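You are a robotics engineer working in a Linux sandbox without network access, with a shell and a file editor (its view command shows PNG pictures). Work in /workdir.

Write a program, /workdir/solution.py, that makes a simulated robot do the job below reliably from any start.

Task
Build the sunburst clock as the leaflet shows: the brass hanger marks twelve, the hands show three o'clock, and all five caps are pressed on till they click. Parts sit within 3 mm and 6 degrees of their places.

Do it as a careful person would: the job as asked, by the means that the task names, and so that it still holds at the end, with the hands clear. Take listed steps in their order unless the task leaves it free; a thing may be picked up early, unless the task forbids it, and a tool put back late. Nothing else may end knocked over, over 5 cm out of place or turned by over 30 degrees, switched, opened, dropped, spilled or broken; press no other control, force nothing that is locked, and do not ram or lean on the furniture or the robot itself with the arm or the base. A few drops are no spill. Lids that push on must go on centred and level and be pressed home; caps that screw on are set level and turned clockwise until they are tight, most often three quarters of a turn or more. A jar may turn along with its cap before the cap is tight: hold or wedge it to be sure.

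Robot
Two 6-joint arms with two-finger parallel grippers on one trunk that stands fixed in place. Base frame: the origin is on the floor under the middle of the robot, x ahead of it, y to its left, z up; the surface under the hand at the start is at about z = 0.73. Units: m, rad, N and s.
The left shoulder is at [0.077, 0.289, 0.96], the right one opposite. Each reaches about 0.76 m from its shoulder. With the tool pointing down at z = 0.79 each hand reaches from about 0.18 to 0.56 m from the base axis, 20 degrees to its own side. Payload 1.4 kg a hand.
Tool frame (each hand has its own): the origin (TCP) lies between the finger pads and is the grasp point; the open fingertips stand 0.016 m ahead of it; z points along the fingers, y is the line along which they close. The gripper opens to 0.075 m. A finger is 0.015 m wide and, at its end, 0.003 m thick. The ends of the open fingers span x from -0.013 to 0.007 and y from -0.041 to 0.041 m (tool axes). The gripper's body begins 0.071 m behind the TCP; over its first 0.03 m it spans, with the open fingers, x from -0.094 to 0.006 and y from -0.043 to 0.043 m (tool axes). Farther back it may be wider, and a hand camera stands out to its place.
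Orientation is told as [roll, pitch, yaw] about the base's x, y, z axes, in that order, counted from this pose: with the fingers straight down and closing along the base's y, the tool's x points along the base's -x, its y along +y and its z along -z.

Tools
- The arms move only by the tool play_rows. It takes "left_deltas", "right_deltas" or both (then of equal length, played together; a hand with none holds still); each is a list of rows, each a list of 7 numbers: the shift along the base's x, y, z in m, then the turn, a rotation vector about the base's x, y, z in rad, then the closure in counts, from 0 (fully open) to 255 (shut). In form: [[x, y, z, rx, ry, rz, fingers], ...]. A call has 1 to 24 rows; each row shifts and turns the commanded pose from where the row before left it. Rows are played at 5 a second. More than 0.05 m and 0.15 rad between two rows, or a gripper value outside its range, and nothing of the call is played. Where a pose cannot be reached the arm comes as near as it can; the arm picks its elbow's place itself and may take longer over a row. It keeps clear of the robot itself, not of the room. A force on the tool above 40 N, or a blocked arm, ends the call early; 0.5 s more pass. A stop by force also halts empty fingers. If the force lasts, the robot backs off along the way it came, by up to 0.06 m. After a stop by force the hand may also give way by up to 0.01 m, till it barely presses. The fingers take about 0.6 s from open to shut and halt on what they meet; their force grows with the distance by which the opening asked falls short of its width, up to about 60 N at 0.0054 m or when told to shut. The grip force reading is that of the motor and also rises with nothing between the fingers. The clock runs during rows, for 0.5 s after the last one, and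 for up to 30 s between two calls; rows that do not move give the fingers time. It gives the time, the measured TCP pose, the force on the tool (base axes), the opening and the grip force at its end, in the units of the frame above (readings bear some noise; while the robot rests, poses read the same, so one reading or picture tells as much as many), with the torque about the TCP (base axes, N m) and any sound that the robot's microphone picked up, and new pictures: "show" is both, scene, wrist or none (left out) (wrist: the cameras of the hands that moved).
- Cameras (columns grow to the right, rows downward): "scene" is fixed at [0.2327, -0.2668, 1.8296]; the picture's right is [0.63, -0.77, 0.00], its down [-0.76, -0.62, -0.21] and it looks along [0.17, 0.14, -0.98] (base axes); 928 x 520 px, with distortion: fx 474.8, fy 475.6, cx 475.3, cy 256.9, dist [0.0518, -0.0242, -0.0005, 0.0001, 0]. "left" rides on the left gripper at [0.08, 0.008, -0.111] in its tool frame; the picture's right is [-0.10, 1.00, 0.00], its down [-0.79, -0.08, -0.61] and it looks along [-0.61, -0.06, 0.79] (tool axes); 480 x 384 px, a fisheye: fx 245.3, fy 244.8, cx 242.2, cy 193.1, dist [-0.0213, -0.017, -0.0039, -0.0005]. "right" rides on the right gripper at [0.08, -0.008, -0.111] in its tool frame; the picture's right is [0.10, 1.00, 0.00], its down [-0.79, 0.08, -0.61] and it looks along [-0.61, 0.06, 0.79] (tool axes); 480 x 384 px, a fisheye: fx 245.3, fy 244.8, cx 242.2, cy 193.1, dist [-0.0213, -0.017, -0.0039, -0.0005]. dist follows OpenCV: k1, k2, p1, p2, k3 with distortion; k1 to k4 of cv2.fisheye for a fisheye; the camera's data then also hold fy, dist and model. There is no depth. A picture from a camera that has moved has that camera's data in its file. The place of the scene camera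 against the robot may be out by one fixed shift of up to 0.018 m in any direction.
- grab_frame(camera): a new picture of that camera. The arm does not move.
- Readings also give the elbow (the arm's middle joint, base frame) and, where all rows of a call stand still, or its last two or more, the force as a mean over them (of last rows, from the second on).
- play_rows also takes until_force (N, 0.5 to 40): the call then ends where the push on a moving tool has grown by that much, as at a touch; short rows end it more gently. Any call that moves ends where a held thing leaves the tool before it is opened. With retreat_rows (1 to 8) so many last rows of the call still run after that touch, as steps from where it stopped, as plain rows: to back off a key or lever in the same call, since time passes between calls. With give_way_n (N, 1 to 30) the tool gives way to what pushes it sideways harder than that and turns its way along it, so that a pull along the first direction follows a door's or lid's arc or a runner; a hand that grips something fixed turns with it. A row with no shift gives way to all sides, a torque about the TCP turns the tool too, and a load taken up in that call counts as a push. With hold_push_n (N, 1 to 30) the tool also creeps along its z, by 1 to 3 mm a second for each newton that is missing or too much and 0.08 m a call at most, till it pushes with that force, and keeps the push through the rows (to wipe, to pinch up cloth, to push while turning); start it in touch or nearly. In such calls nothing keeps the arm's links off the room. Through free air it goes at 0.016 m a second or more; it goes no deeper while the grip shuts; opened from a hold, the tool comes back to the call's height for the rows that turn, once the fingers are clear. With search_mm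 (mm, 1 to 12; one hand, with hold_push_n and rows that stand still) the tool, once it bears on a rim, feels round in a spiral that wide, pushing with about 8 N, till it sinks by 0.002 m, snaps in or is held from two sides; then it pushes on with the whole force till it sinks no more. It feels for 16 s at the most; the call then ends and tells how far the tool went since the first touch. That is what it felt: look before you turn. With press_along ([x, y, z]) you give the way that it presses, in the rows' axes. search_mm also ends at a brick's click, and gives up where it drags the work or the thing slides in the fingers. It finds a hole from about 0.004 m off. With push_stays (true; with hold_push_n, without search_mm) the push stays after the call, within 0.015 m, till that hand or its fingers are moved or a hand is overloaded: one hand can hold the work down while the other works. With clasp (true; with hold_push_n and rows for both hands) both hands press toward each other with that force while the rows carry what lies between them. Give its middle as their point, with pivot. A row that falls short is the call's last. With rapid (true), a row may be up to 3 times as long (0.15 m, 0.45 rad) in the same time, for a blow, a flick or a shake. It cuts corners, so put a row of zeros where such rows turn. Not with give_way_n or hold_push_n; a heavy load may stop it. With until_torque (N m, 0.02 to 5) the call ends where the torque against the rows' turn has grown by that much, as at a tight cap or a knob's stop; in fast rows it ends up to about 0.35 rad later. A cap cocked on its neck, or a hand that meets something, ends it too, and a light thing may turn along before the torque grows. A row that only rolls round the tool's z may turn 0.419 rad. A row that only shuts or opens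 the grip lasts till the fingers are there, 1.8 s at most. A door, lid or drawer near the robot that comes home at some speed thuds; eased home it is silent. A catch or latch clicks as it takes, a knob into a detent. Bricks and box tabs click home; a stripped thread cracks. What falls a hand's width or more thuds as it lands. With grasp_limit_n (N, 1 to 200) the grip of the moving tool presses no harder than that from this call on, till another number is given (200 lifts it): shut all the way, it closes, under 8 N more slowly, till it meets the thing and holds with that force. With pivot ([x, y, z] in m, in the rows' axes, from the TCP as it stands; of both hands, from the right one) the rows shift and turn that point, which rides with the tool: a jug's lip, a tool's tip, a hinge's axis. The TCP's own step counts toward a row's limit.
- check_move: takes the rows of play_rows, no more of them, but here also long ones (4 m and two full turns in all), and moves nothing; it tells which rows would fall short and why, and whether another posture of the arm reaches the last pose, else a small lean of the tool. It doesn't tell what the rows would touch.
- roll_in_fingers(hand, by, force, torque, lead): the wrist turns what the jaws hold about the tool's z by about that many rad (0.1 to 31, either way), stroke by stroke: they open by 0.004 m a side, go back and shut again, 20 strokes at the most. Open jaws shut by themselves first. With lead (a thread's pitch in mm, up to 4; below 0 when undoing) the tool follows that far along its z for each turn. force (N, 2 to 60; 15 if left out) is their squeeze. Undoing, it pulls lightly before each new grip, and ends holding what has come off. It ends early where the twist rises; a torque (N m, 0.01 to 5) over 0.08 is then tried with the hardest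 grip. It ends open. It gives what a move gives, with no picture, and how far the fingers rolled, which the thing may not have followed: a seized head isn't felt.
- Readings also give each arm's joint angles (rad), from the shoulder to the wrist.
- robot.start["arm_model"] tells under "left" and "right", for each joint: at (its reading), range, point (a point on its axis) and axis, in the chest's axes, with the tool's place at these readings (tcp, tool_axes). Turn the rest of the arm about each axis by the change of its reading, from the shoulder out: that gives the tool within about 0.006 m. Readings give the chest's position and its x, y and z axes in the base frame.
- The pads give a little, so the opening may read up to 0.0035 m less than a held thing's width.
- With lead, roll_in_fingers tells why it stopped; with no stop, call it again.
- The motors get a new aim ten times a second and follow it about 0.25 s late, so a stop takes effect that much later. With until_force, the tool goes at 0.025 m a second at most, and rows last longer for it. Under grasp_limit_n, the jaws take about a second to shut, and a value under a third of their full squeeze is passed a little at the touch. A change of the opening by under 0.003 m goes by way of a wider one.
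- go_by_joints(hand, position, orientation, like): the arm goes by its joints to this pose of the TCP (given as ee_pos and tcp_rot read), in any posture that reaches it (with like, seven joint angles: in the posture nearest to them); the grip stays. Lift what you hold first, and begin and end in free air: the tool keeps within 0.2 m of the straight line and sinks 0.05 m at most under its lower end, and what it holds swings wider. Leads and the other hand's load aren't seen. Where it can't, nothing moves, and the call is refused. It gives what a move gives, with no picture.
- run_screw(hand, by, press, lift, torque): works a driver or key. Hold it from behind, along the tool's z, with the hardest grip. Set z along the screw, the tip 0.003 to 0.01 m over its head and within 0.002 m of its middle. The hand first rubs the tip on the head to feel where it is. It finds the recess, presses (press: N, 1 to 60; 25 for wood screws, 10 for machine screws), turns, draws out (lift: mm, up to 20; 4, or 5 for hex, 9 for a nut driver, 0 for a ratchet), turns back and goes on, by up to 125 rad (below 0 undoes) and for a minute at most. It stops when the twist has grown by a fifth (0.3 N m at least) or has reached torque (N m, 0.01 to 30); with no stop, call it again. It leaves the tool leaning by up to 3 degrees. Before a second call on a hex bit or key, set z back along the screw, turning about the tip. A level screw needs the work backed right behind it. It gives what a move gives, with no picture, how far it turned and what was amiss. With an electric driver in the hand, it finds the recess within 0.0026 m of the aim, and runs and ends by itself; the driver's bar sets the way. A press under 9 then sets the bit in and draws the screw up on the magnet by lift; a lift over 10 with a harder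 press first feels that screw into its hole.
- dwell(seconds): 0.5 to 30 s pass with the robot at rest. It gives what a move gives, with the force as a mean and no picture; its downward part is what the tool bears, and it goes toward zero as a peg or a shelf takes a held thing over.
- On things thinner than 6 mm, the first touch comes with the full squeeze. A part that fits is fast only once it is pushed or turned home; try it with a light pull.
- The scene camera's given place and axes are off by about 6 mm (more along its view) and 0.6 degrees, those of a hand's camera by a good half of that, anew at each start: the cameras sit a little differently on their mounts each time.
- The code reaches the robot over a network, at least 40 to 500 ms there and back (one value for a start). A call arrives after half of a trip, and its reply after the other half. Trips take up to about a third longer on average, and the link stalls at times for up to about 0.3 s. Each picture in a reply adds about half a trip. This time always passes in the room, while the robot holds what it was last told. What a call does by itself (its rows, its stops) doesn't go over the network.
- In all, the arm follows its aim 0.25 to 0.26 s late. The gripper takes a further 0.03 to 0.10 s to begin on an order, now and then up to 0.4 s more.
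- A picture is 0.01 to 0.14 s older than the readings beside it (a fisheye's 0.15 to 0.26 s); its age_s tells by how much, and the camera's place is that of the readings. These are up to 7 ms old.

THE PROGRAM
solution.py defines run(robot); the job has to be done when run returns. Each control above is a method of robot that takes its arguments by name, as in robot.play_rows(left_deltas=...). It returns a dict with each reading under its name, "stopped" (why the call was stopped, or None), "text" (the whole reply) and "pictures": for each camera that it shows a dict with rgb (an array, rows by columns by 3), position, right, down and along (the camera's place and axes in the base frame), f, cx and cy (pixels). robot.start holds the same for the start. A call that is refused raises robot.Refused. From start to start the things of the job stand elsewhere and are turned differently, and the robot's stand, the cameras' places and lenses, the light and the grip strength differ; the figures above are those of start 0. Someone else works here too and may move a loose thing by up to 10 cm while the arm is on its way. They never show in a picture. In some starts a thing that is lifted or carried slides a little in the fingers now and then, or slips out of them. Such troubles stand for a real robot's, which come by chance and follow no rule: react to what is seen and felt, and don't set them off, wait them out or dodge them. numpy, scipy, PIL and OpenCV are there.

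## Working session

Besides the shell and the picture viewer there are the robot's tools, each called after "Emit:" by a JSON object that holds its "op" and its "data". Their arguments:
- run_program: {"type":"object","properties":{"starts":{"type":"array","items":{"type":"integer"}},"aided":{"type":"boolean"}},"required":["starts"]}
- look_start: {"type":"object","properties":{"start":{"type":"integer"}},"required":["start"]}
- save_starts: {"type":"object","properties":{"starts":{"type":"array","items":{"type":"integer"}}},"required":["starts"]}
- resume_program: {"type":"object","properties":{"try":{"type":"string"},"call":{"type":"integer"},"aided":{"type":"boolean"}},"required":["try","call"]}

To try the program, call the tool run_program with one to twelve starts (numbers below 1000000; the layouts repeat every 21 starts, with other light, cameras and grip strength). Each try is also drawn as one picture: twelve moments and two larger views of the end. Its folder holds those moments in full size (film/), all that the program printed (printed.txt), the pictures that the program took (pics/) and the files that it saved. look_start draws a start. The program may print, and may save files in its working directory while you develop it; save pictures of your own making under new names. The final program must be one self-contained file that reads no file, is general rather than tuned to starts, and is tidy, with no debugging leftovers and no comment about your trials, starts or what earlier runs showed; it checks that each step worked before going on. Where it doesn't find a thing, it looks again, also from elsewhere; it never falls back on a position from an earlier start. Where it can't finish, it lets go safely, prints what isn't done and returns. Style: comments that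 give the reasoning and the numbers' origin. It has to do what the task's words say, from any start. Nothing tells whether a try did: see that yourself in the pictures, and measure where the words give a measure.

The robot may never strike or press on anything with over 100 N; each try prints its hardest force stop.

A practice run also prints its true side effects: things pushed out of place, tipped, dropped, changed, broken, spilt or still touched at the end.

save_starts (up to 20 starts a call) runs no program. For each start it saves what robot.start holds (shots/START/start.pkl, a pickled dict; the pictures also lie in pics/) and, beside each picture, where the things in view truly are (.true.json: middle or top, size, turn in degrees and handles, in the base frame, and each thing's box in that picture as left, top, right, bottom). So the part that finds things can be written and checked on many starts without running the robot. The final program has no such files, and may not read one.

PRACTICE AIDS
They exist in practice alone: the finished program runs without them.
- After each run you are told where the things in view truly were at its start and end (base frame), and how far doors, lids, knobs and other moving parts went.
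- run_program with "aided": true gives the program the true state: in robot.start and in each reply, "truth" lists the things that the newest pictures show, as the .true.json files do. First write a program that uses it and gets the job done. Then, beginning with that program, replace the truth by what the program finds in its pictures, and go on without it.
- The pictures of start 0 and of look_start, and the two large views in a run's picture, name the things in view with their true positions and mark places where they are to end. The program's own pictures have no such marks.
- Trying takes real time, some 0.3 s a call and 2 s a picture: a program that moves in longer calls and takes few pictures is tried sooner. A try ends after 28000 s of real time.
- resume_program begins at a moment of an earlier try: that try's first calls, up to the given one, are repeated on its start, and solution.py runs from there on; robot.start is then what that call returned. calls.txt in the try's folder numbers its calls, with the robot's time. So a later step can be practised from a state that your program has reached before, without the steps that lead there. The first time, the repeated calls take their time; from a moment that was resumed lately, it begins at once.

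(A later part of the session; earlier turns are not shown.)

```bash
cd /workdir; cat src/50_world.py; cat src/35_models.py
```

```text
# ---------------------------------------------------------------- the table top as a map

CELL = 2 * MM
MAP_CORNER = np.array([0.12, -0.88])
MAP = np.stack(np.mgrid[:380, :660], -1) * CELL + MAP_CORNER  # the middle of each cell


def cells(points):
    index = np.clip(((points[..., :2] - MAP_CORNER) / CELL + 0.5).astype(int), 0, np.array(MAP.shape[:2]) - 1)
    return index[..., 0], index[..., 1]


def window(points, margin):
    """The part of the map round some points."""
    low, high = cells(points.min(0) - margin), cells(points.max(0) + margin)
    return slice(low[0], high[0] + 1), slice(low[1], high[1] + 1)


def disc(radius):
    return cv2.getStructuringElement(cv2.MORPH_ELLIPSE, (2 * round(radius / CELL) + 1,) * 2)


def paint(heights, shape, pose):
    """Raises a map of heights to the top of a shape."""
    area = window(apply(pose, np.vstack(shape.solids)), CELL)
    top = shape.moved(pose).top(MAP[area].reshape(-1, 2))
    heights[area] = np.maximum(heights[area], top.reshape(heights[area].shape))


def resting_poses(kind, pose, heights):
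    """How a part can lie near a place: on the facet of the ground's hull that is under its middle.

    Close to a step the middle may be on either side, so the facets 8 mm round it count as well.
    """
    level = shift(*pose[:2, 3]) @ rz(heading(pose))
    ground = np.c_[kind.footprint, heights[cells(apply(level, at_height(kind.footprint, 0)))]]
    planes = ConvexHull(np.vstack([ground, np.r_[kind.middle, 0]])).equations
    planes = planes[planes[:, 2] > 0.5]
    poses = []
    for point in kind.middle + np.vstack([(0, 0), circle(min(8 * MM, kind.radius / 3), 6)]) if len(planes) else []:
        z = -(planes[:, :2] @ point + planes[:, 3]) / planes[:, 2]
        normal, along = planes[z.argmin(), :3], np.cross((0, 1, 0), planes[z.argmin(), :3])
        tilted = shift(*point, z.min())
        tilted[:3, :3] = np.c_[unit(along), np.cross(normal, unit(along)), normal]
        tilted = level @ tilted @ shift(*-point)
        if all(norm(tilted[:3, 2] - other[:3, 2]) > 3 * DEG for other in poses):
            poses.append(tilted)
    return poses


# ---------------------------------------------------------------- finding things

# Tints and their spread, as those of the kinds; shadows spread the brightness.
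SURROUNDINGS = {"board": ((0, 0, -0.1), (0.035, 0.03, 0.3)), "table": ((0.17, -0.19, 0.08), (0.03, 0.035, 0.2)),
                "base": ((0.24, -0.30, 0), (0.04, 0.05, 0.3)), "paper": ((0.06, -0.03, 0.2), (0.035, 0.04, 0.2)),
                "gleam": ((0.2, -0.75, 0.1), (0.05, 0.12, 0.25))}


def likeness(colours):
    """For colours relative to the board's, the probability of each kind's tint and of each of the surroundings."""
    level = np.log(np.maximum(colours, 0) + 0.03).astype(np.float32)
    tint = np.stack([level[..., 0] - level[..., 1], level[..., 2] - level[..., 1], level[..., 1] - 0.03])
    density = {}
    for name, (mean, sigma) in {**SURROUNDINGS, **{kind: kind.tint for kind in KINDS if kind is not MINUTE_HAND}}.items():
        distance = sum(((part - m) / s) ** 2 for part, m, s in zip(tint, mean, sigma))
        density[name] = (1 + distance / 6) ** -4.5 * float(1e-4 / np.prod(sigma))
    total = sum(density.values()) + 2e-4
    density[MINUTE_HAND] = density[HOUR_HAND]
    density[CAP] = density[CAP] + density.pop("gleam")
    return {name: value / total for name, value in density.items()}


def mosaic(views, heights):
    """The colours on a surface as seen from above, each cell mostly from the view that is nearest and steepest."""
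    colours, total = np.zeros(MAP.shape[:2] + (3,), np.float32), np.full(MAP.shape[:2], 1e-9, np.float32)
    for view in views:
        area = window(view.pose[None, :3, 3], 0.42)
        points = np.dstack([MAP[area], heights[area]])
        sight, pixels = view.pose[:3, 3] - points, view.project(points)
        steepness = sight[..., 2] / norm(sight)
        weight = view.shows(pixels) * (steepness > 0.45) * steepness ** 8 / norm(sight) ** 4
        colours[area] += weight[..., None] * view.colours(pixels) / view.white
        total[area] += weight
    return colours / total[..., None], total > 1e-6


def match_outline(kind, share, allowed, least=0.27):
    """Level poses at which a map of a kind's likeness is high inside the kind's outline and low just outside."""
    hints = (cv2.blur(share, (3, 3) if kind.radius < 0.02 else (5, 5)) > least) & allowed
    count, labels = cv2.connectedComponents(cv2.dilate(hints.astype(np.uint8), disc(8 * MM)))
    half = int(kind.radius / CELL) + 5
    turns = [0.0] if kind.is_round else np.arange(0, 360, 10) * DEG
    templates = []
    for turn in turns:
        inside = np.zeros((2 * half + 1,) * 2, np.float32)
        inside[tuple(((kind.footprint - kind.middle) @ rz(turn)[:2, :2].T / CELL + half).round().astype(int).T)] = 1
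        ring = cv2.dilate(inside, disc(8 * MM)) - cv2.dilate(inside, disc(2 * MM))
        templates.append(inside / inside.sum() - ring / ring.sum())
    found = []
    for label in range(1, count):
        blob = labels == label
        if (hints & blob).sum() * CELL ** 2 < 0.2 * len(kind.footprint) * (1.5 * MM) ** 2:
            continue
        area = window(MAP[blob], kind.radius / 2)
        scores = np.array([cv2.filter2D(share[area], -1, template, borderType=cv2.BORDER_REPLICATE)
                           for template in templates]) * (blob & allowed)[area]
        while scores.max() > least:
            turn, i, j = np.unravel_index(scores.argmax(), scores.shape)
            found.append((scores.max(), shift(*MAP[area][i, j]) @ rz(turns[turn]) @ shift(*-kind.middle)))
            scores[:, norm(MAP[area] - MAP[area][i, j]) < max(0.55 * kind.radius, 11 * MM)] = 0
    return found


def outline_of(mask, smallest):
    """The convex hull of the largest patch of a mask, once everything thinner than `smallest` is gone."""
    opened = cv2.morphologyEx(mask.astype(np.uint8), cv2.MORPH_OPEN, disc(smallest / 2))
    count, labels, sizes, _ = cv2.connectedComponentsWithStats(cv2.dilate(opened, disc(smallest)))
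    hull = np.zeros(mask.shape, np.uint8)
    if count > 1:
        patch = (labels == 1 + sizes[1:, cv2.CC_STAT_AREA].argmax()) * opened
        cv2.fillConvexPoly(hull, cv2.convexHull(cv2.findNonZero(patch)), 1)
    return hull > 0


# The upturned cap's model has faint inner edges, so it scores lower where it is right; a lying one is rare.
POSTURE_BONUS = {CAP: 0.13, UPTURNED_CAP: 0.19, LYING_CAP: 0.0}


class Part:
    def __init__(self, kind, pose, quality=1.0):
        self.kind, self.pose, self.quality = kind, pose, quality
        self.fitted, self.snapped, self.moves, self.tried = False, False, 0, []

    @property
    def middle(self):
        return apply(self.pose, np.r_[self.kind.middle, self.kind.height / 2])

    def overlap(self, other):
        """The share of this part's volume that another part claims too."""
        inner = apply(inverse(other.pose) @ self.pose, self.kind.tops[::3] * (1, 1, 0.5))
        return ((other.kind.shape.top(inner[:, :2]) > inner[:, 2]) & (inner[:, 2] > -MM)).mean()


class World:
    """What is known of the table top: the fixed things as a map of heights, and the parts."""

    def __init__(self, board):
        self.board = self.clock = board
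        self.parts, self.seats = [], []
        local = apply(inverse(board), at_height(MAP.reshape(-1, 2), 0)).reshape(MAP.shape[:2] + (3,))
        self.board_depth, self.base_distance = board_depth(local), norm(local[..., :2])
        self.ground = np.where(self.board_depth > 0, BOARD_TOP, TABLE)
        for radius, height in ((BASE_RADIUS, RIM_TOP), (101.1 * MM, FLOOR)):
            self.ground[self.base_distance < radius] = BOARD_TOP + height
        self.fixed, self.in_play = self.ground.copy(), np.ones(MAP.shape[:2], bool)
        self.landmarks = board_shape() + base_shape()

    def white(self, views):
        """The board's colour as one camera sees it; all tints are relative to it."""
        colours, seen = mosaic(views, self.ground)
        return np.median(colours[seen & (self.board_depth > 0.01) & (self.base_distance > 0.14)], 0)

    def learn_surroundings(self, views):
        """Finds the table's outline, the leaflet, the cloth, and the hanger that marks twelve."""
        colours, seen = mosaic(views, self.ground)
        share = {name: value * seen for name, value in likeness(colours).items()}
        table = outline_of((share["table"] + share[MAPLE] > 0.5) | (self.board_depth > 0), 0.03)
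        leaflet = outline_of((share["paper"] > 0.7) & (MAP[..., 0] > self.board[0, 3] + 0.2), 0.012)
        # The cloth has the colour of brass, but is wider than any cap.
        yellow = cv2.morphologyEx((share[CAP] > 0.4).astype(np.uint8), cv2.MORPH_CLOSE, disc(2 * MM))
        cloth = cv2.morphologyEx(cv2.morphologyEx(yellow, cv2.MORPH_OPEN, disc(10 * MM)), cv2.MORPH_CLOSE, disc(0.04)) > 0
        # The leaflet leans back by 32 degrees from its foot; 1.8 is a little steeper. Cleats ring the base.
        self.fixed += np.minimum(1.8 * CELL * np.cumsum(leaflet, 0), 0.26) + 0.01 * leaflet + 0.03 * cloth
        self.fixed[(self.base_distance > BASE_RADIUS) & (self.base_distance < 0.128)] = BOARD_TOP + 0.011
        turns = np.arange(360) * DEG
        spots = at_height(circle(4 * MM, 8) + (0.122, 0), 0)
        brass = [share[CAP][cells(apply(self.board @ rz(turn), spots))].sum() for turn in turns]
        turn = turns[np.convolve(np.tile(brass, 3), np.hanning(13), "same")[360:720].argmax()]
        # The hanger tells the hour, and the pins tell the angle.
        pins, prior = pins_shape(), spread([0.7 * MM] * 3, [0.1 * DEG] * 2, 3 * DEG)
        fits = [fit_edges(view, pins, self.board @ rz(turn), prior, [(self.landmarks, self.board)]) for view in views]
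        best = sorted(fits, key=lambda fit: -fit.support * fit.count)[:5]
        self.clock = self.board @ rz(turn + np.median([heading(inverse(self.board @ rz(turn)) @ fit.pose) for fit in best]))
        self.landmarks += pins.moved(inverse(self.board) @ self.clock)
        for thing in [base_shape()] + [prism(circle(2.5 * MM, 8), FLOOR, SHORT_PIN if hour % 3 else TALL_PIN)
                                       .moved(hour_frame(hour) @ shift(PIN_CIRCLE)) for hour in range(12)]:
            paint(self.fixed, thing, self.clock)
        hanger = norm(MAP - apply(self.clock, np.array([0.123, 0, 0]))[:2]) < 0.016
        self.in_play = table & ~leaflet & ~cloth & ~hanger & (self.board_depth > -0.3)

    def heights(self, without=()):
        heights = self.fixed.copy()
        for part in self.parts:
            if part not in without:
                paint(heights, part.kind.shape, part.pose)
        return heights

    def blockers(self, point, without=()):
        """What may hide something at a point."""
        return [(part.kind.shape, part.pose) for part in self.parts if part not in without
                and norm(part.middle - point) < 0.14] + [(self.landmarks, self.board)]

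    def clearest(self, views, kind, pose):
        """The views, the best for seeing a part first."""
        def worth(view):
            outline = apply(pose, at_height(kind.footprint[::7], kind.height))
            sight = view.pose[:3, 3] - pose[:3, 3]
            return view.shows(view.project(outline)).mean() ** 3 * sight[2] / norm(sight) ** 3
        return sorted(views, key=worth, reverse=True)

    def locate(self, kind, pose, view, sigma, without=()):
        """The part of a kind that lies near a pose, with a quality from 0 to 1: its edges' support, if its tint is right.
        Seen at a slant a top may gleam in any colour, so the tint counts little for a part that is known already."""
        ground = self.ground if self.base_distance[cells(pose[:3, 3])] > 0.16 else self.heights(without)
        blockers = self.blockers(pose[:3, 3], without)
        for sigma in (sigma, 1.5 * MM):
            prior = spread([sigma] * 2, 1.2 * MM, [1.5 * DEG] * 2, 1e-4 if kind.is_round else sigma / kind.radius)
            poses = resting_poses(kind, pose, ground)
            poses += [shift(z=BLOCK) @ lying for lying in poses if kind in HANDS]
            # On its pin a part lies lower than the map of heights allows; that is likelier than lying askew on top.
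            seated = [shift(*seat[:3, 3]) @ rz(heading(pose)) for other, seat in self.seats
                      if other is kind is not CAP and norm(seat[:2, 3] - pose[:2, 3]) < 8 * MM]
            fits = [fit_edges(view, kind.shape, lying, prior, blockers) for lying in seated + poses] + [Fit(pose, prior, 0.0, 0)]
            fit = fits[np.argmax([fit.support + 0.1 * (n < len(seated)) for n, fit in enumerate(fits)])]
            pose = fit.pose
        known = any(part in self.parts for part in without)
        return Part(kind, pose, fit.support * np.clip((self.tinted(kind, pose, view) or 0) / 0.5, 0.8 * known, 1))

    def relocate(self, part, view):
        """A known part as a close view shows it. Its place is searched more widely, and a cap is tried in every posture."""
        centre = shift(*part.middle[:2], part.pose[2, 3])
        found = [self.locate(part.kind, part.pose, view, 2.5 * MM, [part])]
        if 0.15 < found[0].quality < 0.62:
            found += [self.locate(part.kind, shift(*step) @ part.pose, view, 2.5 * MM, [part]) for step in circle(5 * MM, 5)]
        best = max(found, key=lambda seen: seen.quality)
        if part.kind.upright is CAP and best.quality > 0.4:
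            centre[:2, 3] = best.middle[:2]
            others = [(kind, turn) for kind in CAP.postures for turn in ([0] if kind.is_round else np.arange(8) * np.pi / 4)]
            found = [self.locate(kind, centre @ rz(turn), view, 1.5 * MM, [part]) for kind, turn in others]
            trace("   postures", best.middle * 1e3, np.array([best.quality * 100] + [seen.quality * 100 for seen in found]))  #DBG
            best = max([best] + found, key=lambda seen: seen.quality + max(POSTURE_BONUS[seen.kind], 0.2 * (seen.kind is part.kind is LYING_CAP)))
        return best

    def forget_moved(self, view, blockers):
        """Drops the loose parts whose places are plainly empty in a view."""
        eye = view.pose[:3, 3]
        for part in [part for part in self.parts if not part.fitted]:
            sight = eye - part.middle
            if norm(sight) < 0.3 and sight[2] > 0.6 * norm(sight) and part.kind.upright is not CAP:
                share = self.tinted(part.kind, part.pose, view, 0.9)
                hidden = any(shape.hides(apply(inverse(place), eye), apply(inverse(place), part.middle[None]))[0]
                             for shape, place in blockers + self.blockers(part.middle, [part]))
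                if share is not None and share < 0.15 and not hidden and self.locate(part.kind, part.pose, view, 2.5 * MM, [part]).quality < 0.4:
                    trace("   gone", part.kind.name, part.middle * 1e3)  #DBG
                    self.parts.remove(part)

    def tinted(self, kind, pose, view, least=0.4):
        """The share of a part's top that has the right tint, or None if too little of it is in the picture."""
        pixels = view.project(apply(pose, kind.tops[::3]))
        shown = view.shows(pixels)
        if shown.mean() < least:
            return None
        share = likeness(view.colours(pixels[shown]) / view.white)
        # In bright light maple is as pale as table or paper.
        return (share[kind.upright] + (share["table"] + share["paper"]) * (kind is MAPLE)).mean()

    def missing(self, kind):
        return kind.count - sum(part.kind.upright is kind for part in self.parts)

    def search(self, views, least):
        """Adds the parts that aren't known yet, as far as these views show them with the least quality."""
        surface = self.ground.copy()
        for part in self.parts:
            if part.fitted:
                paint(surface, part.kind.shape, part.pose)
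        colours, seen = mosaic(views, surface + 0.01)
        share = likeness(colours)
        # Maple is told from the table by being brighter than its surroundings.
        brighter = cv2.morphologyEx(np.log(np.maximum(colours[..., 2], 0.03)), cv2.MORPH_TOPHAT, disc(24 * MM))
        share[MAPLE] = (share[MAPLE] + share["table"] + share["paper"]) * np.clip(brighter / 0.25 - 0.2, 0, 1)
        # Highlights and reflections eat into a cap's brass.
        share[CAP] = np.maximum(share[CAP], 0.7 * cv2.dilate(share[CAP], disc(2 * MM)))
        found = []
        for kind in filter(self.missing, KINDS):
            taken = np.zeros(surface.shape)
            for part in self.parts:
                if part.kind.tint is kind.tint:
                    paint(taken, part.kind.shape, part.pose)
            open_ground = seen & self.in_play & (cv2.dilate(taken, disc(2 * MM)) == 0)
            matches = match_outline(kind, share[kind].astype(np.float32), open_ground)
            for _, pose in sorted(matches, key=lambda match: -match[0])[:self.missing(kind) + 4]:
                trace("   match", kind.name, pose[:2, 3] * 1e3, _)  #DBG
                pose[2, 3] = surface[cells(pose[:3, 3])]
                parts = [self.relocate(Part(kind, pose), view) for view in self.clearest(views, kind, pose)[:2]]
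                parts[0].quality = np.mean([part.quality for part in parts])
                found.append(parts[0])
        for part in sorted(found, key=lambda part: -part.quality):
            clash = max((max(part.overlap(other), other.overlap(part)) for other in self.parts
                         if norm(other.middle - part.middle) < 0.1), default=0)
            trace("   found", part.kind.name, part.middle * 1e3, round(part.quality, 2), round(clash, 2))  #DBG
            if part.quality > least and clash < 0.3 and self.missing(part.kind.upright):
                self.parts.append(part)


# ---------------------------------------------------------------- the kit and the gripper
# Sizes were measured from pictures. Heights on the base count from the top of the board that it stands on;
# the frame of a part has its origin at the part's underside.

TABLE = 0.730
BOARD_TOP = TABLE + 9 * MM
BOARD_LOW, BOARD_HIGH = np.array([-137.7, -399.5]) * MM, np.array([160.8, 399.5]) * MM  # corners, from the base's middle
BASE_RADIUS = 111.7 * MM
FLOOR, RIM_TOP, SHORT_PIN, TALL_PIN, ARBOR_TOP = np.array([22.0, 26.8, 27.3, 40.3, 68.4]) * MM
DIAL = 35.6 * MM  # where a finger meets the top of a wedge that is in its place
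PIN_CIRCLE = 80 * MM
WEDGE_TIP, WEDGE_END, WEDGE_GAP, WEDGE_THICK = np.array([16.6, 99.6, 0.33, 13.05]) * MM


def rectangle(low, high):
    return np.array([low, (high[0], low[1]), high, (low[0], high[1])])


def hour_frame(hour):
    """In the base's frame x points to twelve, and the hours run clockwise."""
    return rz(-hour * np.pi / 6)


def wedge_half_width(radius):
    return radius * np.tan(np.pi / 12) - WEDGE_GAP


def wedge_shape():
    """A twelfth of the dial along x, with its origin at the pin hole."""
    arc = np.linspace(-1, 1, 9) * (np.pi / 12 - WEDGE_GAP / WEDGE_END)
    tip = wedge_half_width(WEDGE_TIP)
    outline = np.vstack([(WEDGE_TIP, -tip), WEDGE_END * np.c_[np.cos(arc), np.sin(arc)], (WEDGE_TIP, tip)])
    return prism(outline - (PIN_CIRCLE, 0), 0, WEDGE_THICK)


def hand_shape(widest, half_width, tip):
    """A clock hand along x (sizes in mm): the hub, and the blade and the tail at the hub's foot."""
    blade = prism(np.array([(10.4, -3.3), (widest, -half_width), (tip, 0), (widest, half_width), (10.4, 3.3)]) * MM, 0, 2 * MM)
    tail = prism(np.array([(-26, -6), (-10.4, -3.8), (-10.4, 3.8), (-26, 6)]) * MM, 0, 2 * MM)
    return lathe([(11, 0), (11, 9)], 24) + bore(3.1, 9) + blade + tail


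def base_shape():
    rings = lathe([(111.7, 0), (111.7, 26.8), (101.1, 26.8), (101.1, 21)], 96, 8 * MM, solid=False)
    rings = Shape(rings.edges, [np.vstack([at_height(circle(BASE_RADIUS, 24), z) for z in (0, FLOOR - 2 * MM)])])
    return rings + lathe([(14.7, 21), (14.7, 32.2)], 24, 4 * MM) + lathe([(2.7, 32.2), (2.7, 68.4)], 12, 3 * MM)


def pins_shape():
    pins = [lathe([(2.5, FLOOR / MM), (2.5, (SHORT_PIN if hour % 3 else TALL_PIN) / MM)], 10, 4 * MM, solid=False)
            .moved(hour_frame(hour) @ shift(PIN_CIRCLE)) for hour in range(12)]
    return sum(pins[1:], pins[0])


class Kind:
    """A kind of part in one posture. Its tint is that of its top against the board's, with the tint's spread:
    log red/green, log blue/green and log brightness. `upright` is the same part the right way up, and
    `crown` the direction in which that one's top points here."""

    def __init__(self, name, count, shape, tint, is_round=False, upright=None, crown=(0, 0, 1)):
        self.name, self.count, self.shape, self.tint, self.is_round = name, count, shape, tint, is_round
        self.upright, self.crown, self.postures = upright or self, np.array(crown), []
        self.upright.postures.append(self)
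        self.corners = np.vstack(shape.solids)
        self.height = self.corners[:, 2].max()
        grid = np.mgrid[-72:73:1.5, -30:31:1.5].reshape(2, -1).T * MM
        self.footprint = grid[shape.top(grid) > 0]
        self.tops = np.c_[self.footprint, shape.top(self.footprint)]
        self.middle = np.average(self.footprint, 0, self.tops[:, 2])
        self.radius = norm(self.footprint - self.middle).max()


PADAUK = Kind("padauk wedge", 4, wedge_shape() + bore(3, WEDGE_THICK / MM), ((0.70, -0.16, -0.6), (0.1, 0.06, 0.35)))
MAPLE = Kind("maple wedge", 4, wedge_shape(), ((0.115, -0.15, 0.44), (0.03, 0.03, 0.14)))
WALNUT = Kind("walnut wedge", 4, wedge_shape(), ((0.26, -0.12, -0.7), (0.05, 0.045, 0.25)))
ROSETTE = Kind("rosette", 1, lathe([(25, 1), (25, 8.2)], 48, 3 * MM) + bore(3.1, 8.2),
               ((0.45, -0.33, -0.25), (0.06, 0.06, 0.25)), is_round=True)
HOUR_HAND = Kind("hour hand", 1, hand_shape(36, 6.5, 52), ((0.06, 0.03, -0.85), (0.05, 0.06, 0.3)))
MINUTE_HAND = Kind("minute hand", 1, hand_shape(54, 4.5, 71), HOUR_HAND.tint)
CAP = Kind("cap", 5, lathe([(7.3, 0), (7.3, 8.5), (5, 10.7), (0.5, 11.8)], 20, 1.5 * MM),
           ((0.31, -0.72, -0.45), (0.09, 0.2, 0.4)), is_round=True)
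UPTURNED_CAP = Kind("upturned cap", 0, CAP.shape.moved(shift(z=CAP.height) @ ry(np.pi)) + bore(3, CAP.height / MM),
                    CAP.tint, is_round=True, upright=CAP, crown=(0, 0, -1))
LYING_CAP = Kind("lying cap", 0, CAP.shape.moved(shift(-CAP.height / 2, 0, 7.3 * MM) @ ry(np.pi / 2)),
                 CAP.tint, upright=CAP, crown=(1, 0, 0))
WEDGES, HANDS = [PADAUK, MAPLE, WALNUT], [HOUR_HAND, MINUTE_HAND]
KINDS = WEDGES + [ROSETTE] + HANDS + [CAP]
BLOCK = 7 * MM  # the hands are delivered on blocks of this height


def board_shape():
    edges = prism(rectangle(BOARD_LOW, BOARD_HIGH), TABLE - BOARD_TOP, 0, 10 * MM).edges
    return Shape(edges[edges[:, 2] > -MM], [])


# A finger in the tool's frame, in mm: z, front edge x, inner face and outer face y (from the opening's edge).
FINGER = np.array([(16, -5.2, 0.15, 2.5), (4.4, -15.8, 0.15, 4.7), (-10, -28.7, 0.9, 7.2), (-22.6, -42, 2.2, 12.2),
                   (-40, -70, 2.6, 19.6), (-54, -96, 2.4, 24), (-63, -96, 2.4, 23)]) * MM
FINGER_BACK = 7 * MM
FINGER_TIP = FINGER[0, 0]


def finger_rings(width, side):
    rings = [at_height(rectangle((front, width / 2 + inner), (FINGER_BACK, width / 2 + outer)), z)
             for z, front, inner, outer in FINGER[::-1]]
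    return np.array(rings)[:, ::side] * (1, side, 1)


def fingertips_shape(width):
    """Only the outline of the fingers' ends: against the table it is sharp in any light."""
    edges = np.vstack([loft(finger_rings(width, side), 1.5 * MM).edges for side in (1, -1)])
    edges[:, 12] = 0
    return Shape(edges[edges[:, 2] > -30 * MM], [])
```

```bash
cd /workdir; cat src/60_arm.py src/45_calibration.py
```

```text
# ---------------------------------------------------------------- moving an arm

FULL_WIDTH = 75 * MM
TIP = shift(MM, 0, FINGER_TIP)  # the middle of the fingertips in the tool's frame


class Trouble(Exception):
    """A step didn't work; the job goes on from a fresh look."""


class Arm:
    """One arm. Poses are true ones, as far as the calibration knows them; `q` are joint angles as read."""

    # A joint only starts once its command leads it by this much, so every move is commanded that much further.
    STICTION = np.array([0.25, 0.8, 0.5, 0.35, 0.3, 0.4]) * DEG
    # Half the play between each motor, where the angle is read, and its link.
    BACKLASH = np.array([0.165, 0.03, 0.02, 0.04, 0.06, 0.03]) * DEG
    STIFFNESS = np.array([75, 75, 70, 12, 9, 9])  # N m / rad, from pressing on the board

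    def __init__(self, robot, side):
        self.robot, self.side = robot, side
        self.chain = Chain(robot.start, side)
        self.q, self.snapped = None, False
        self.take(robot.start)
        picture = robot.start["pictures"][side]
        camera = shift(*picture["position"])
        camera[:3, :3] = Rotation.from_matrix(np.c_[picture["right"], picture["down"], picture["along"]]).as_matrix()
        self.calibration = Calibration(self.chain, inverse(self.reading) @ camera)
        self.command, self.strain, self.closure, self.white = None, np.zeros(6), 0, 1
        self.forget_place()

    def forget_place(self):
        self.correction = np.eye(4)  # what the last picture adds to the calibration near this place
        self.leads = np.outer((-1, 1), self.STICTION)  # backwards and forwards; they change with the posture

    def take(self, reply):
        roll, pitch, yaw = reply[self.side + "_tcp_rot"]
        self.reading = shift(*reply[self.side + "_ee_pos"]) @ rz(yaw) @ ry(pitch) @ rx(roll) @ DOWN
        motors = self.chain.joints(self.reading)
        self.q = motors if self.q is None else np.clip(self.q, motors - self.BACKLASH, motors + self.BACKLASH)
        self.width = reply[self.side + "_width"]
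        self.reply = reply
        # A cap snaps as it goes home and pops as it comes off.
        sounds = str(reply.get("heard"))
        home, off = max(sounds.rfind("snap"), sounds.rfind("click")), sounds.rfind("pop")
        self.snapped = self.snapped if home == off else home > off

    @property
    def pose(self):
        return self.correction @ self.calibration.tool(self.q)

    def joints(self, T):
        return self.calibration.joints(inverse(self.correction) @ T)

    def play(self, rows, **options):
        """Plays steps of the commanded pose with the present closure."""
        # A row may be 0.05 m and 0.15 rad long at most.
        pieces = (np.maximum(norm(rows[:, :3]) / 0.049, norm(rows[:, 3:]) / 0.149) + 1).astype(int)
        # The robot keeps four decimals of a row; what is rounded off goes into the next one, or the command would drift.
        rows = np.diff(np.cumsum(np.repeat(rows / pieces[:, None], pieces, 0), 0).round(4), axis=0, prepend=0)
        rows = np.c_[rows, np.full(len(rows), self.closure)]
        for first in range(0, len(rows), 24):
            self.take(self.robot.play_rows(**{self.side + "_deltas": rows[first:first + 24].tolist()}, **options))
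            if self.reply["stopped"] or "out of reach" in self.reply["text"]:
                self.command, self.strain = None, np.zeros(6)
                raise Trouble(f"the {self.side} arm stopped: {self.reply['stopped'] or 'out of reach'}")
            for row in rows[first:first + 24] if self.command is not None else ():
                self.command = nudge(self.command, row[:6])

    def regain_command(self):
        """After a stop the commanded pose is unknown; a move by joints to where the tool is sets it anew."""
        if self.command is None:
            self.command = self.reading
            turn = Rotation.from_matrix((self.reading @ inverse(DOWN))[:3, :3]).as_euler("xyz")
            with suppress(self.robot.Refused):
                self.take(self.robot.go_by_joints(hand=self.side, position=self.reading[:3, 3].tolist(), orientation=turn.tolist(),
                                                  like=list(self.reply[self.side + "_joint angles"])))

    def commands_along(self, path, speed):
        """Joint commands that carry the joints along a dense path, easing in and out, with the lead that stiction needs."""
        poses = self.chain.pose(path)
        steps = difference(poses[1:], poses[:-1])
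        # A radian counts as 0.2 m, which makes the row's two limits come at about the same speed.
        length = np.r_[0, np.cumsum(np.maximum(norm(steps[:, :3]), 0.2 * norm(steps[:, 3:])) + 1e-9)]
        count = int(np.ceil(5 * length[-1] / speed)) + (2 if length[-1] > 4 * MM else 0)
        pace = np.minimum(np.minimum(np.arange(count) + 1, count - np.arange(count)), 3)
        places = length[-1] * np.cumsum(pace) / pace.sum()
        now, before = (np.stack([np.interp(at, length, joint) for joint in path.T], -1) for at in (places, places - 0.02))
        return now + self.lead(np.clip((now - before) / (0.04 * DEG), -1, 1))

    def lead(self, way):
        """How far each joint's command has to be ahead of its link to go backwards (-1), stay (0) or go forwards (1)."""
        return self.leads.mean(0) + way * ((self.leads[1] - self.leads[0]) / 2 + self.BACKLASH)

    def send(self, commands):
        poses = np.concatenate([[self.reading if self.command is None else self.command], self.chain.pose(commands)])
        self.play(difference(poses[1:], poses[:-1]))

    def follow(self, *paths, speed=0.14):
        """Goes along joint paths, one after the other."""
        commands = np.vstack([self.commands_along(path, speed) for path in paths])
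        self.send(np.vstack([commands, commands[-1]]))

    def jacobian(self, q):
        """The fingertips' shift and turn per radian, a row for each joint."""
        return difference(self.calibration.tool(q + 1e-6 * np.eye(6)) @ TIP, self.calibration.tool(q) @ TIP) * 1e6

    def line(self, start, end):
        """The joint path on which the fingertips go straight."""
        step = difference(end @ TIP, start @ TIP)
        return self.joints(np.array([nudge(start @ TIP, part * step) for part in np.linspace(0, 1, 16)]) @ inverse(TIP))

    def move(self, target, speed=0.06, force=(0, 0, 0)):
        """Goes straight to a pose. To push with a force there, each joint is commanded on by its torque over its stiffness."""
        path = self.line(self.pose, target)
        before, self.strain = self.strain, self.jacobian(path[-1])[:, :3] @ force / self.STIFFNESS
        self.follow(path + np.linspace(before, self.strain, len(path)), speed=speed)

    def miss(self, target):
        return difference(target @ TIP, self.pose @ TIP)[:3]

    def step(self, target, in_free_air=True):
        """A move of millimetres. Each joint that moves lands about 0.1 degrees off, so as few are moved as will do,
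        with a degree of turn counted like a millimetre. In free air their leads are learnt from where they land."""
        weights = np.repeat([1 / MM, 1 / DEG], 3)
        jacobian, error = self.jacobian(self.q) * weights, difference(target @ TIP, self.pose @ TIP) * weights
        chosen = np.array(list(product((0, 1), repeat=6)))[1:]
        turns = chosen * (np.linalg.pinv(jacobian.T * chosen[:, None]) @ error)
        turn = turns[np.argmin(norm(turns @ jacobian - error) ** 2 + chosen @ (0.1 * DEG * norm(jacobian)) ** 2)]
        if abs(turn).max() > 4 * DEG:
            return self.move(target, 0.04)
        way, aim, motors = np.sign(turn), self.q + turn, self.chain.joints(self.reading)
        first = motors + self.lead(way) - way * (self.BACKLASH + 0.15 * DEG)
        last = np.where(way, aim + self.lead(way), first)
        self.strain = np.zeros(6)
        # At the end the leads are taken back, so that the joints rest in the middle of their stiction.
        self.send(np.vstack([np.linspace(first, last, 4), last, last, last - self.lead(way) + self.lead(0) + way * self.BACKLASH]))
        if in_free_air:
            stuck = abs(self.chain.joints(self.reading) - motors) < 0.05 * DEG
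            short = np.where(stuck, way * np.maximum(abs(turn), 0.15 * DEG), 0.5 * (aim - self.q)).clip(-0.25 * DEG, 0.25 * DEG)
            self.leads += short * abs(way) * (0.7 + 0.3 * np.outer((-1, 1), way))
            self.leads = self.leads.clip(*(np.outer((-1, 1), self.STICTION) + limit * DEG for limit in (-0.6, 0.6)))

    def settle(self, target, across, up, tries=4):
        """Steps on till the fingertips are near enough across and in height."""
        for left in range(tries, -1, -1):
            miss = self.miss(target)
            trace("      miss", miss * 1e3)  #DBG
            if norm(miss[:2]) < across and abs(miss[2]) < up:
                return True
            if left:
                self.step(target)
        return False

    def raised(self, T, z):
        """The pose T lifted to the height z, and drawn towards the shoulder as far as the arm's reach asks."""
        inward = np.arange(0, 0.15, 0.003)[:, None] * unit(self.chain.root[:2] - T[:2, 3])
        poses = shift(*inward.T, max(z - T[2, 3], 0)) @ T
        return poses[np.argmax(np.minimum(self.chain.margin(self.joints(poses)), 0.015))]

    def open(self, width):
        closure = round(255 * (1 - min(width / FULL_WIDTH, 1)))
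        if closure != self.closure:
            self.closure = closure
            self.play(np.zeros((1, 6)))

    def grip(self, force):
        # The leads are taken back first, or the joints would creep on by millimetres as the fingers shake them.
        self.send(self.chain.joints(self.reading)[None] + self.lead(0))
        self.closure = 255
        self.play(np.zeros((2, 6)), grasp_limit_n=force)

    def photograph(self):
        view = View(self.robot.grab_frame(camera=self.side)["pictures"][self.side], self.q, self.width)
        view.mask_gripper(self.calibration.mount)
        self.calibration.predict(view)
        view.white = self.white
        return view


# ---------------------------------------------------------------- calibration

class Calibration:
    """Where one hand and its camera truly are for given readings.

    The errors are a shift of the whole arm (3), an offset of each joint (6), the sag under gravity of joints two
    to five (4) and the lean of the trunk (2). A Kalman filter learns them from pictures of the board and the base.
    """

    # The readings are 2 to 6 degrees off, nearly all of it in the wrist; the usual sag was measured on the arm.
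    USUAL = np.r_[0, 0, 0, 0, 0, 0.7, 0, 0, 0, 0.2, 1.45, 0.55, -1.8, 0, -0.7] * DEG
    SIGMA = np.r_[[8 * MM] * 3, np.array([0.7, 0.5, 0.4, 4, 3, 3, 0.4, 0.3, 0.3, 0.5, 0.15, 0.5]) * DEG]
    # What the calibration leaves over from one posture to the next.
    PLAY = spread([0.8 * MM] * 3, [0.07 * DEG] * 3, [0.2 * DEG] * 3, [0] * 6)

    def __init__(self, chain, mount):
        self.chain, self.mount = chain, mount
        # With the tool straight ahead the fingertips are only millimetres off, whatever the offsets are.
        ahead = chain.joints(shift(*chain.root + (0.35, 0, 0)) @ DOWN)
        basis = np.eye(15)
        basis[:3, 3:] = -difference(self.tool(ahead, 1e-6 * basis[3:]), chain.pose(ahead))[:, :3].T * 1e6
        self.usual, self.basis = basis @ self.USUAL, basis * self.SIGMA
        self.errors, self.covariance = self.usual, self.basis @ self.basis.T

    def offsets(self, q, errors):
        """Each joint sags by its lever to the gripper's weight, counted from the lever of a middling posture."""
        pitches = np.cumsum(q[..., 1:4], -1)
        levers = np.cumsum((np.sin(pitches) * (self.chain.links + (0, 0, 0.08)))[..., ::-1], -1)[..., ::-1]
        loads = np.concatenate([levers / (0.4, 0.3, 0.15) - (1, 1, 0), -np.cos(pitches[..., 2:]) * np.sin(q[..., 4:5])], -1)
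        return errors[..., 3:9] + (loads * errors[..., 9:13]) @ np.eye(6)[1:5]

    def footing(self, errors):
        return shift(*(errors[..., :3] + self.chain.root).T) @ rx(errors[..., 13]) @ ry(errors[..., 14]) \
            @ shift(*-self.chain.root)

    def tool(self, q, errors=None):
        errors = self.errors if errors is None else errors
        return self.footing(errors) @ self.chain.pose(q + self.offsets(q, errors))

    def joints(self, T):
        """The readings at which the tool truly has the pose T."""
        q = true = self.chain.joints(inverse(self.footing(self.errors)) @ T)
        for _ in range(3):
            q = true - self.offsets(q, self.errors)
        return q

    def predict(self, view):
        view.pose = self.tool(view.q) @ self.mount

    def learn_mount(self, views):
        """The fingers are in every picture, and their outline places the camera against them."""
        covariance = spread([4 * MM] * 3, [0.25 * DEG] * 3)
        found = []
        for view in views:
            view.pose, view.free[:] = self.mount, True
            found.append(fit_edges(view, fingertips_shape(view.width), np.eye(4), covariance))
        steps = np.array([difference(fit.pose, np.eye(4)) for fit in found])
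        self.mount = inverse(nudge(np.eye(4), np.median(steps, 0))) @ self.mount
        for view in views:
            view.mask_gripper(self.mount)

    def learn(self, view, shape, place, blockers=()):
        """Fits a shape that stands at a known place; corrects the view's pose by it and updates the errors."""
        self.predict(view)
        seems = self.tool(view.q) @ inverse(self.tool(view.q, self.errors + 1e-6 * np.eye(15))) @ place
        jacobian = difference(seems, place).T * 1e6
        expected = jacobian @ (self.covariance + self.PLAY) @ jacobian.T
        fit = fit_edges(view, shape, place, expected, blockers)
        step = difference(fit.pose, place)
        # A weak or very surprising fit has caught the wrong edges (30 is far out for chi-square with 6 degrees).
        if fit.support < 0.38 or step @ np.linalg.solve(expected, step) > 30:
            return None
        gain = self.covariance @ jacobian.T @ np.linalg.inv(expected)
        self.errors = self.errors + gain @ step
        self.covariance = self.covariance - gain @ (expected - fit.covariance) @ gain.T
        view.pose = place @ inverse(fit.pose) @ view.pose
        return fit


def chroma(rgb):
    """Log ratios red/green and blue/green; they change little with the brightness."""
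    level = np.log(np.asarray(rgb, np.float32) + 4)
    return level[..., [0, 2]] - level[..., 1:2]


def hit_level(origins, rays, z):
    return origins + rays * ((z - origins[..., 2]) / np.minimum(rays[..., 2], -0.05))[..., None]


def board_depth(points):
    """How far points of the base's frame lie inside the board's edge (below 0 outside)."""
    return np.minimum(points[..., :2] - BOARD_LOW, BOARD_HIGH - points[..., :2]).min(-1)


def rough_calibration(calibration, views, board=None):
    """Brings an arm to within a few pixels by colour alone: the board is the one blue thing on a wooden table.

    Without a board's pose given, it is found and returned; the arm's own shift in x and y then counts as none.
    """
    pixels = np.mgrid[6:views[0].rgb.shape[1]:10, 6:views[0].rgb.shape[0]:10].reshape(2, -1).T.astype(float)
    index, rays, colours = [], [], []
    for i, view in enumerate(views):
        calibration.predict(view)
        seen = pixels[view.shows(pixels)]
        points = hit_level(view.pose[:3, 3], view.rays(seen) @ view.pose[:3, :3].T, BOARD_TOP)
        seen = seen[norm(points - view.pose[:3, 3]) < 0.5]
        index += [i] * len(seen)
        rays.append(view.rays(seen))
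        colours.append(cv2.blur(view.rgb, (5, 5))[seen[:, 1].astype(int), seen[:, 0].astype(int)])
    rays, colours, q = np.vstack(rays), np.vstack(colours), np.array([view.q for view in views])
    redness = chroma(colours) @ (1, -1)
    lit = colours[:, 1] > 70
    # Wood is some 0.4 redder than the board, and the leaflet's paper some 0.15.
    blue = lit & (redness < np.percentile(redness[lit], 12) + 0.11)

    def ground(errors):
        cameras = (calibration.tool(q, errors) @ calibration.mount)[index]
        return hit_level(cameras[:, :3, 3], np.einsum("nij,nj->ni", cameras[:, :3, :3], rays), BOARD_TOP)

    def misfit(points, place, scale):
        local = apply(inverse(place), points)
        inside = np.minimum(board_depth(local), norm(local[:, :2]) - BASE_RADIUS - 0.004)
        # Parts lie on the board, so a pixel that isn't blue there says less.
        wrong = np.maximum(0, np.where(blue, -inside, inside))
        return np.where(blue, 1, 0.7) * np.tanh(wrong / scale)

    free = [0, 1, 2, 6, 7, 8]
    if board is None:
        points = ground(calibration.errors)[::4]
        middle = np.median(ground(calibration.errors)[blue], 0)
        places = [shift(middle[0] + x, middle[1] + y, BOARD_TOP) @ rz(turn) for x in np.arange(-0.09, 0.1, 0.03)
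                  for y in np.arange(-0.21, 0.22, 0.03) for turn in np.arange(-30, 31, 15) * DEG]
        depths = (board_depth(apply(inverse(place), points)) for place in places)
        scores = [((depth > 0) & (norm(points[:, :2] - place[:2, 3]) > BASE_RADIUS)) @ (blue[::4] - 0.5)
                  for depth, place in zip(depths, places)]
        board, free = places[np.argmax(scores)], free[2:]

    def unpack(x):
        errors = calibration.usual + calibration.basis[:, free] @ x[:len(free)]
        return errors, board @ (shift(*x[4:6] * 0.05) @ rz(x[6] * 0.1) if len(x) > 6 else np.eye(4))

    x = np.zeros(6 if len(free) == 6 else 7)
    for scale in (0.04, 0.015, 0.006):
        x = least_squares(lambda x: np.r_[misfit(ground(unpack(x)[0]), unpack(x)[1], scale), 0.5 * x], x,
                          ftol=1e-3, diff_step=None, max_nfev=15).x
    calibration.errors, board = unpack(x)
    return board
```

```bash
cd /workdir; sed -n 252,267p src/80_job.py; grep -n "touch\|sink\|move(" exp/x8.py | head -20; cat exp/sv.py | head -70
```

```text
            if has_reached(part, goal):
                trace("DONE", kind.name, goal.name, difference(part.pose, goal.pose) * SC)  #DBG
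                part.fitted = True
                return goals.pop(n)
        # A part that has gone astray on the clock comes first, and one that was seen poorly comes last.
        plan = min((self.plan(part, goals) for part in self.loose(kind)), key=lambda plan: min(plan.cost, 30)
                   + 6 * max(0, 0.5 - plan.part.quality) - 8 * (self.world.base_distance[cells(plan.part.middle)] < BASE_RADIUS))
        if plan.risk > 6 and self.set_free(plan):
            return
        if np.isinf(plan.cost):
            plan.part.quality *= 0.7
            self.find(kind, 2)
            raise Trouble(f"the {kind.name} is out of reach")
        if self.pick(plan) and not (plan.direct and self.fit(goals)):
            self.lay_out(plan.arm, goals)

26:                b.travel(arm,b.load.tool_for(shift(z=0.012)@home)); arm.move(b.load.tool_for(shift(z=0.001)@home),0.04)
35:        lean=[40,45,34,40,45,28][i%6]; touch=(i//2+n)%3!=0; turn=rng.choice([0,10,-10,20,-20,10,-10]); x=rng.choice([-26,-14,5])
36:        g,width=make_grasp(kind,x,0.5 if touch else 3.5,turn,flip,lean)
44:            if touch: arm.move(target,0.04,(0,0,-2))
45:            else: arm.move(target,0.04); arm.settle(target,1.5*MM,1.2*MM)
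48:            w.parts.remove(part); b.load=Load(part,inh,width,False); w2=0; slid=np.zeros(6)
52:            trace('TRIAL flip',flip,'lean',lean,'turn',turn,'x',x,'touch',int(touch),'w',round(width*1e3),round(w1*1e3),round(w2*1e3),m0*1e3,m1*1e3,slid[[0,1,2,5]])
# survey regression against the truth; sv.py [runs]
from dv import *
import solution as S, glob, multiprocessing as mp
cv2.setNumThreads(1)
def name(t):
    n=t['name']
    return [k for k in KINDS if k.name.split()[0] in n.replace('clock cap','cap')][0]
def world(run):
    board,views,truth=pickle.load(open(f'/tmp/sv/{run}.pkl','rb')); W=World(board); W.learn_surroundings(views); return W,views,truth
def one(run):
    t0=time.process_time(); W,views,truth=world(run); W.search(views,0.35); out=[]; used=set(); low=[]
    centre=lambda p: apply(p.pose,np.r_[(p.kind.corners[:,:2].max(0)+p.kind.corners[:,:2].min(0))/2,p.kind.height/2])
    pairs=[(np.array(t['centre']),centre(p)) for t in truth if 'wedge' in t['name'] for p in W.parts if p.kind is name(t) and norm(centre(p)-t['centre'])<.03]
    a,b=np.array(pairs).transpose(1,0,2); x=least_squares(lambda x:(apply(shift(x[0],x[1])@rz(x[2]),a)-b)[:,:2].ravel(),np.zeros(3),loss='cauchy',f_scale=.002).x; A=shift(x[0],x[1])@rz(x[2])
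    for t in truth:
        try: k=name(t)
        except IndexError: continue
        c=apply(A,np.array(t['centre'])); cand=[(norm(centre(p)-c),i) for i,p in enumerate(W.parts) if p.kind.upright is k]
        d,i=min(cand,default=(1,0))
        if d>0.03: out.append('MISS %s(%d,%d)'%(k.name[:6],c[0]*1e3,c[1]*1e3)); continue
        used.add(i); p=W.parts[i]; dz=(p.middle[2]-c[2])*1e3
        if d>0.006 or abs(dz)>3.2 or (not k.is_round and abs(wrap(heading(p.pose)-t['yaw']*DEG))>8*DEG): out.append('off %s(%d,%d) d%d dz%d q%.2f'%(p.kind.name[:6],c[0]*1e3,c[1]*1e3,d*1e3,dz,p.quality))
        elif p.quality<.5: low.append('%s%.2f'%(k.name[:3],p.quality))
    for i,p in enumerate(W.parts):
        if i not in used and p.kind.upright is not CAP: out.append('PHANTOM %s(%d,%d)q%.2f'%(p.kind.name[:6],*p.middle[:2]*1e3,p.quality))
    caps=' '.join('%s(%d,%d)%.2f'%(p.kind.name[0].replace('c',''),*p.middle[:2]*1e3,p.quality) for p in sorted(W.parts,key=lambda p:p.middle[1]) if p.kind.upright is CAP)
    return '%-12s %s | %s | %s'%(run[1:].replace('start',''),'; '.join(out),' '.join(low),caps)
if __name__=='__main__':
    runs=sys.argv[1:] or sorted((os.path.basename(f)[:-4] for f in glob.glob('/tmp/sv/*.pkl')),key=lambda r:int(r.split('start')[1])%21)
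    with mp.Pool(2) as P:
        for l in P.imap(one,runs): print(l,flush=True)
```

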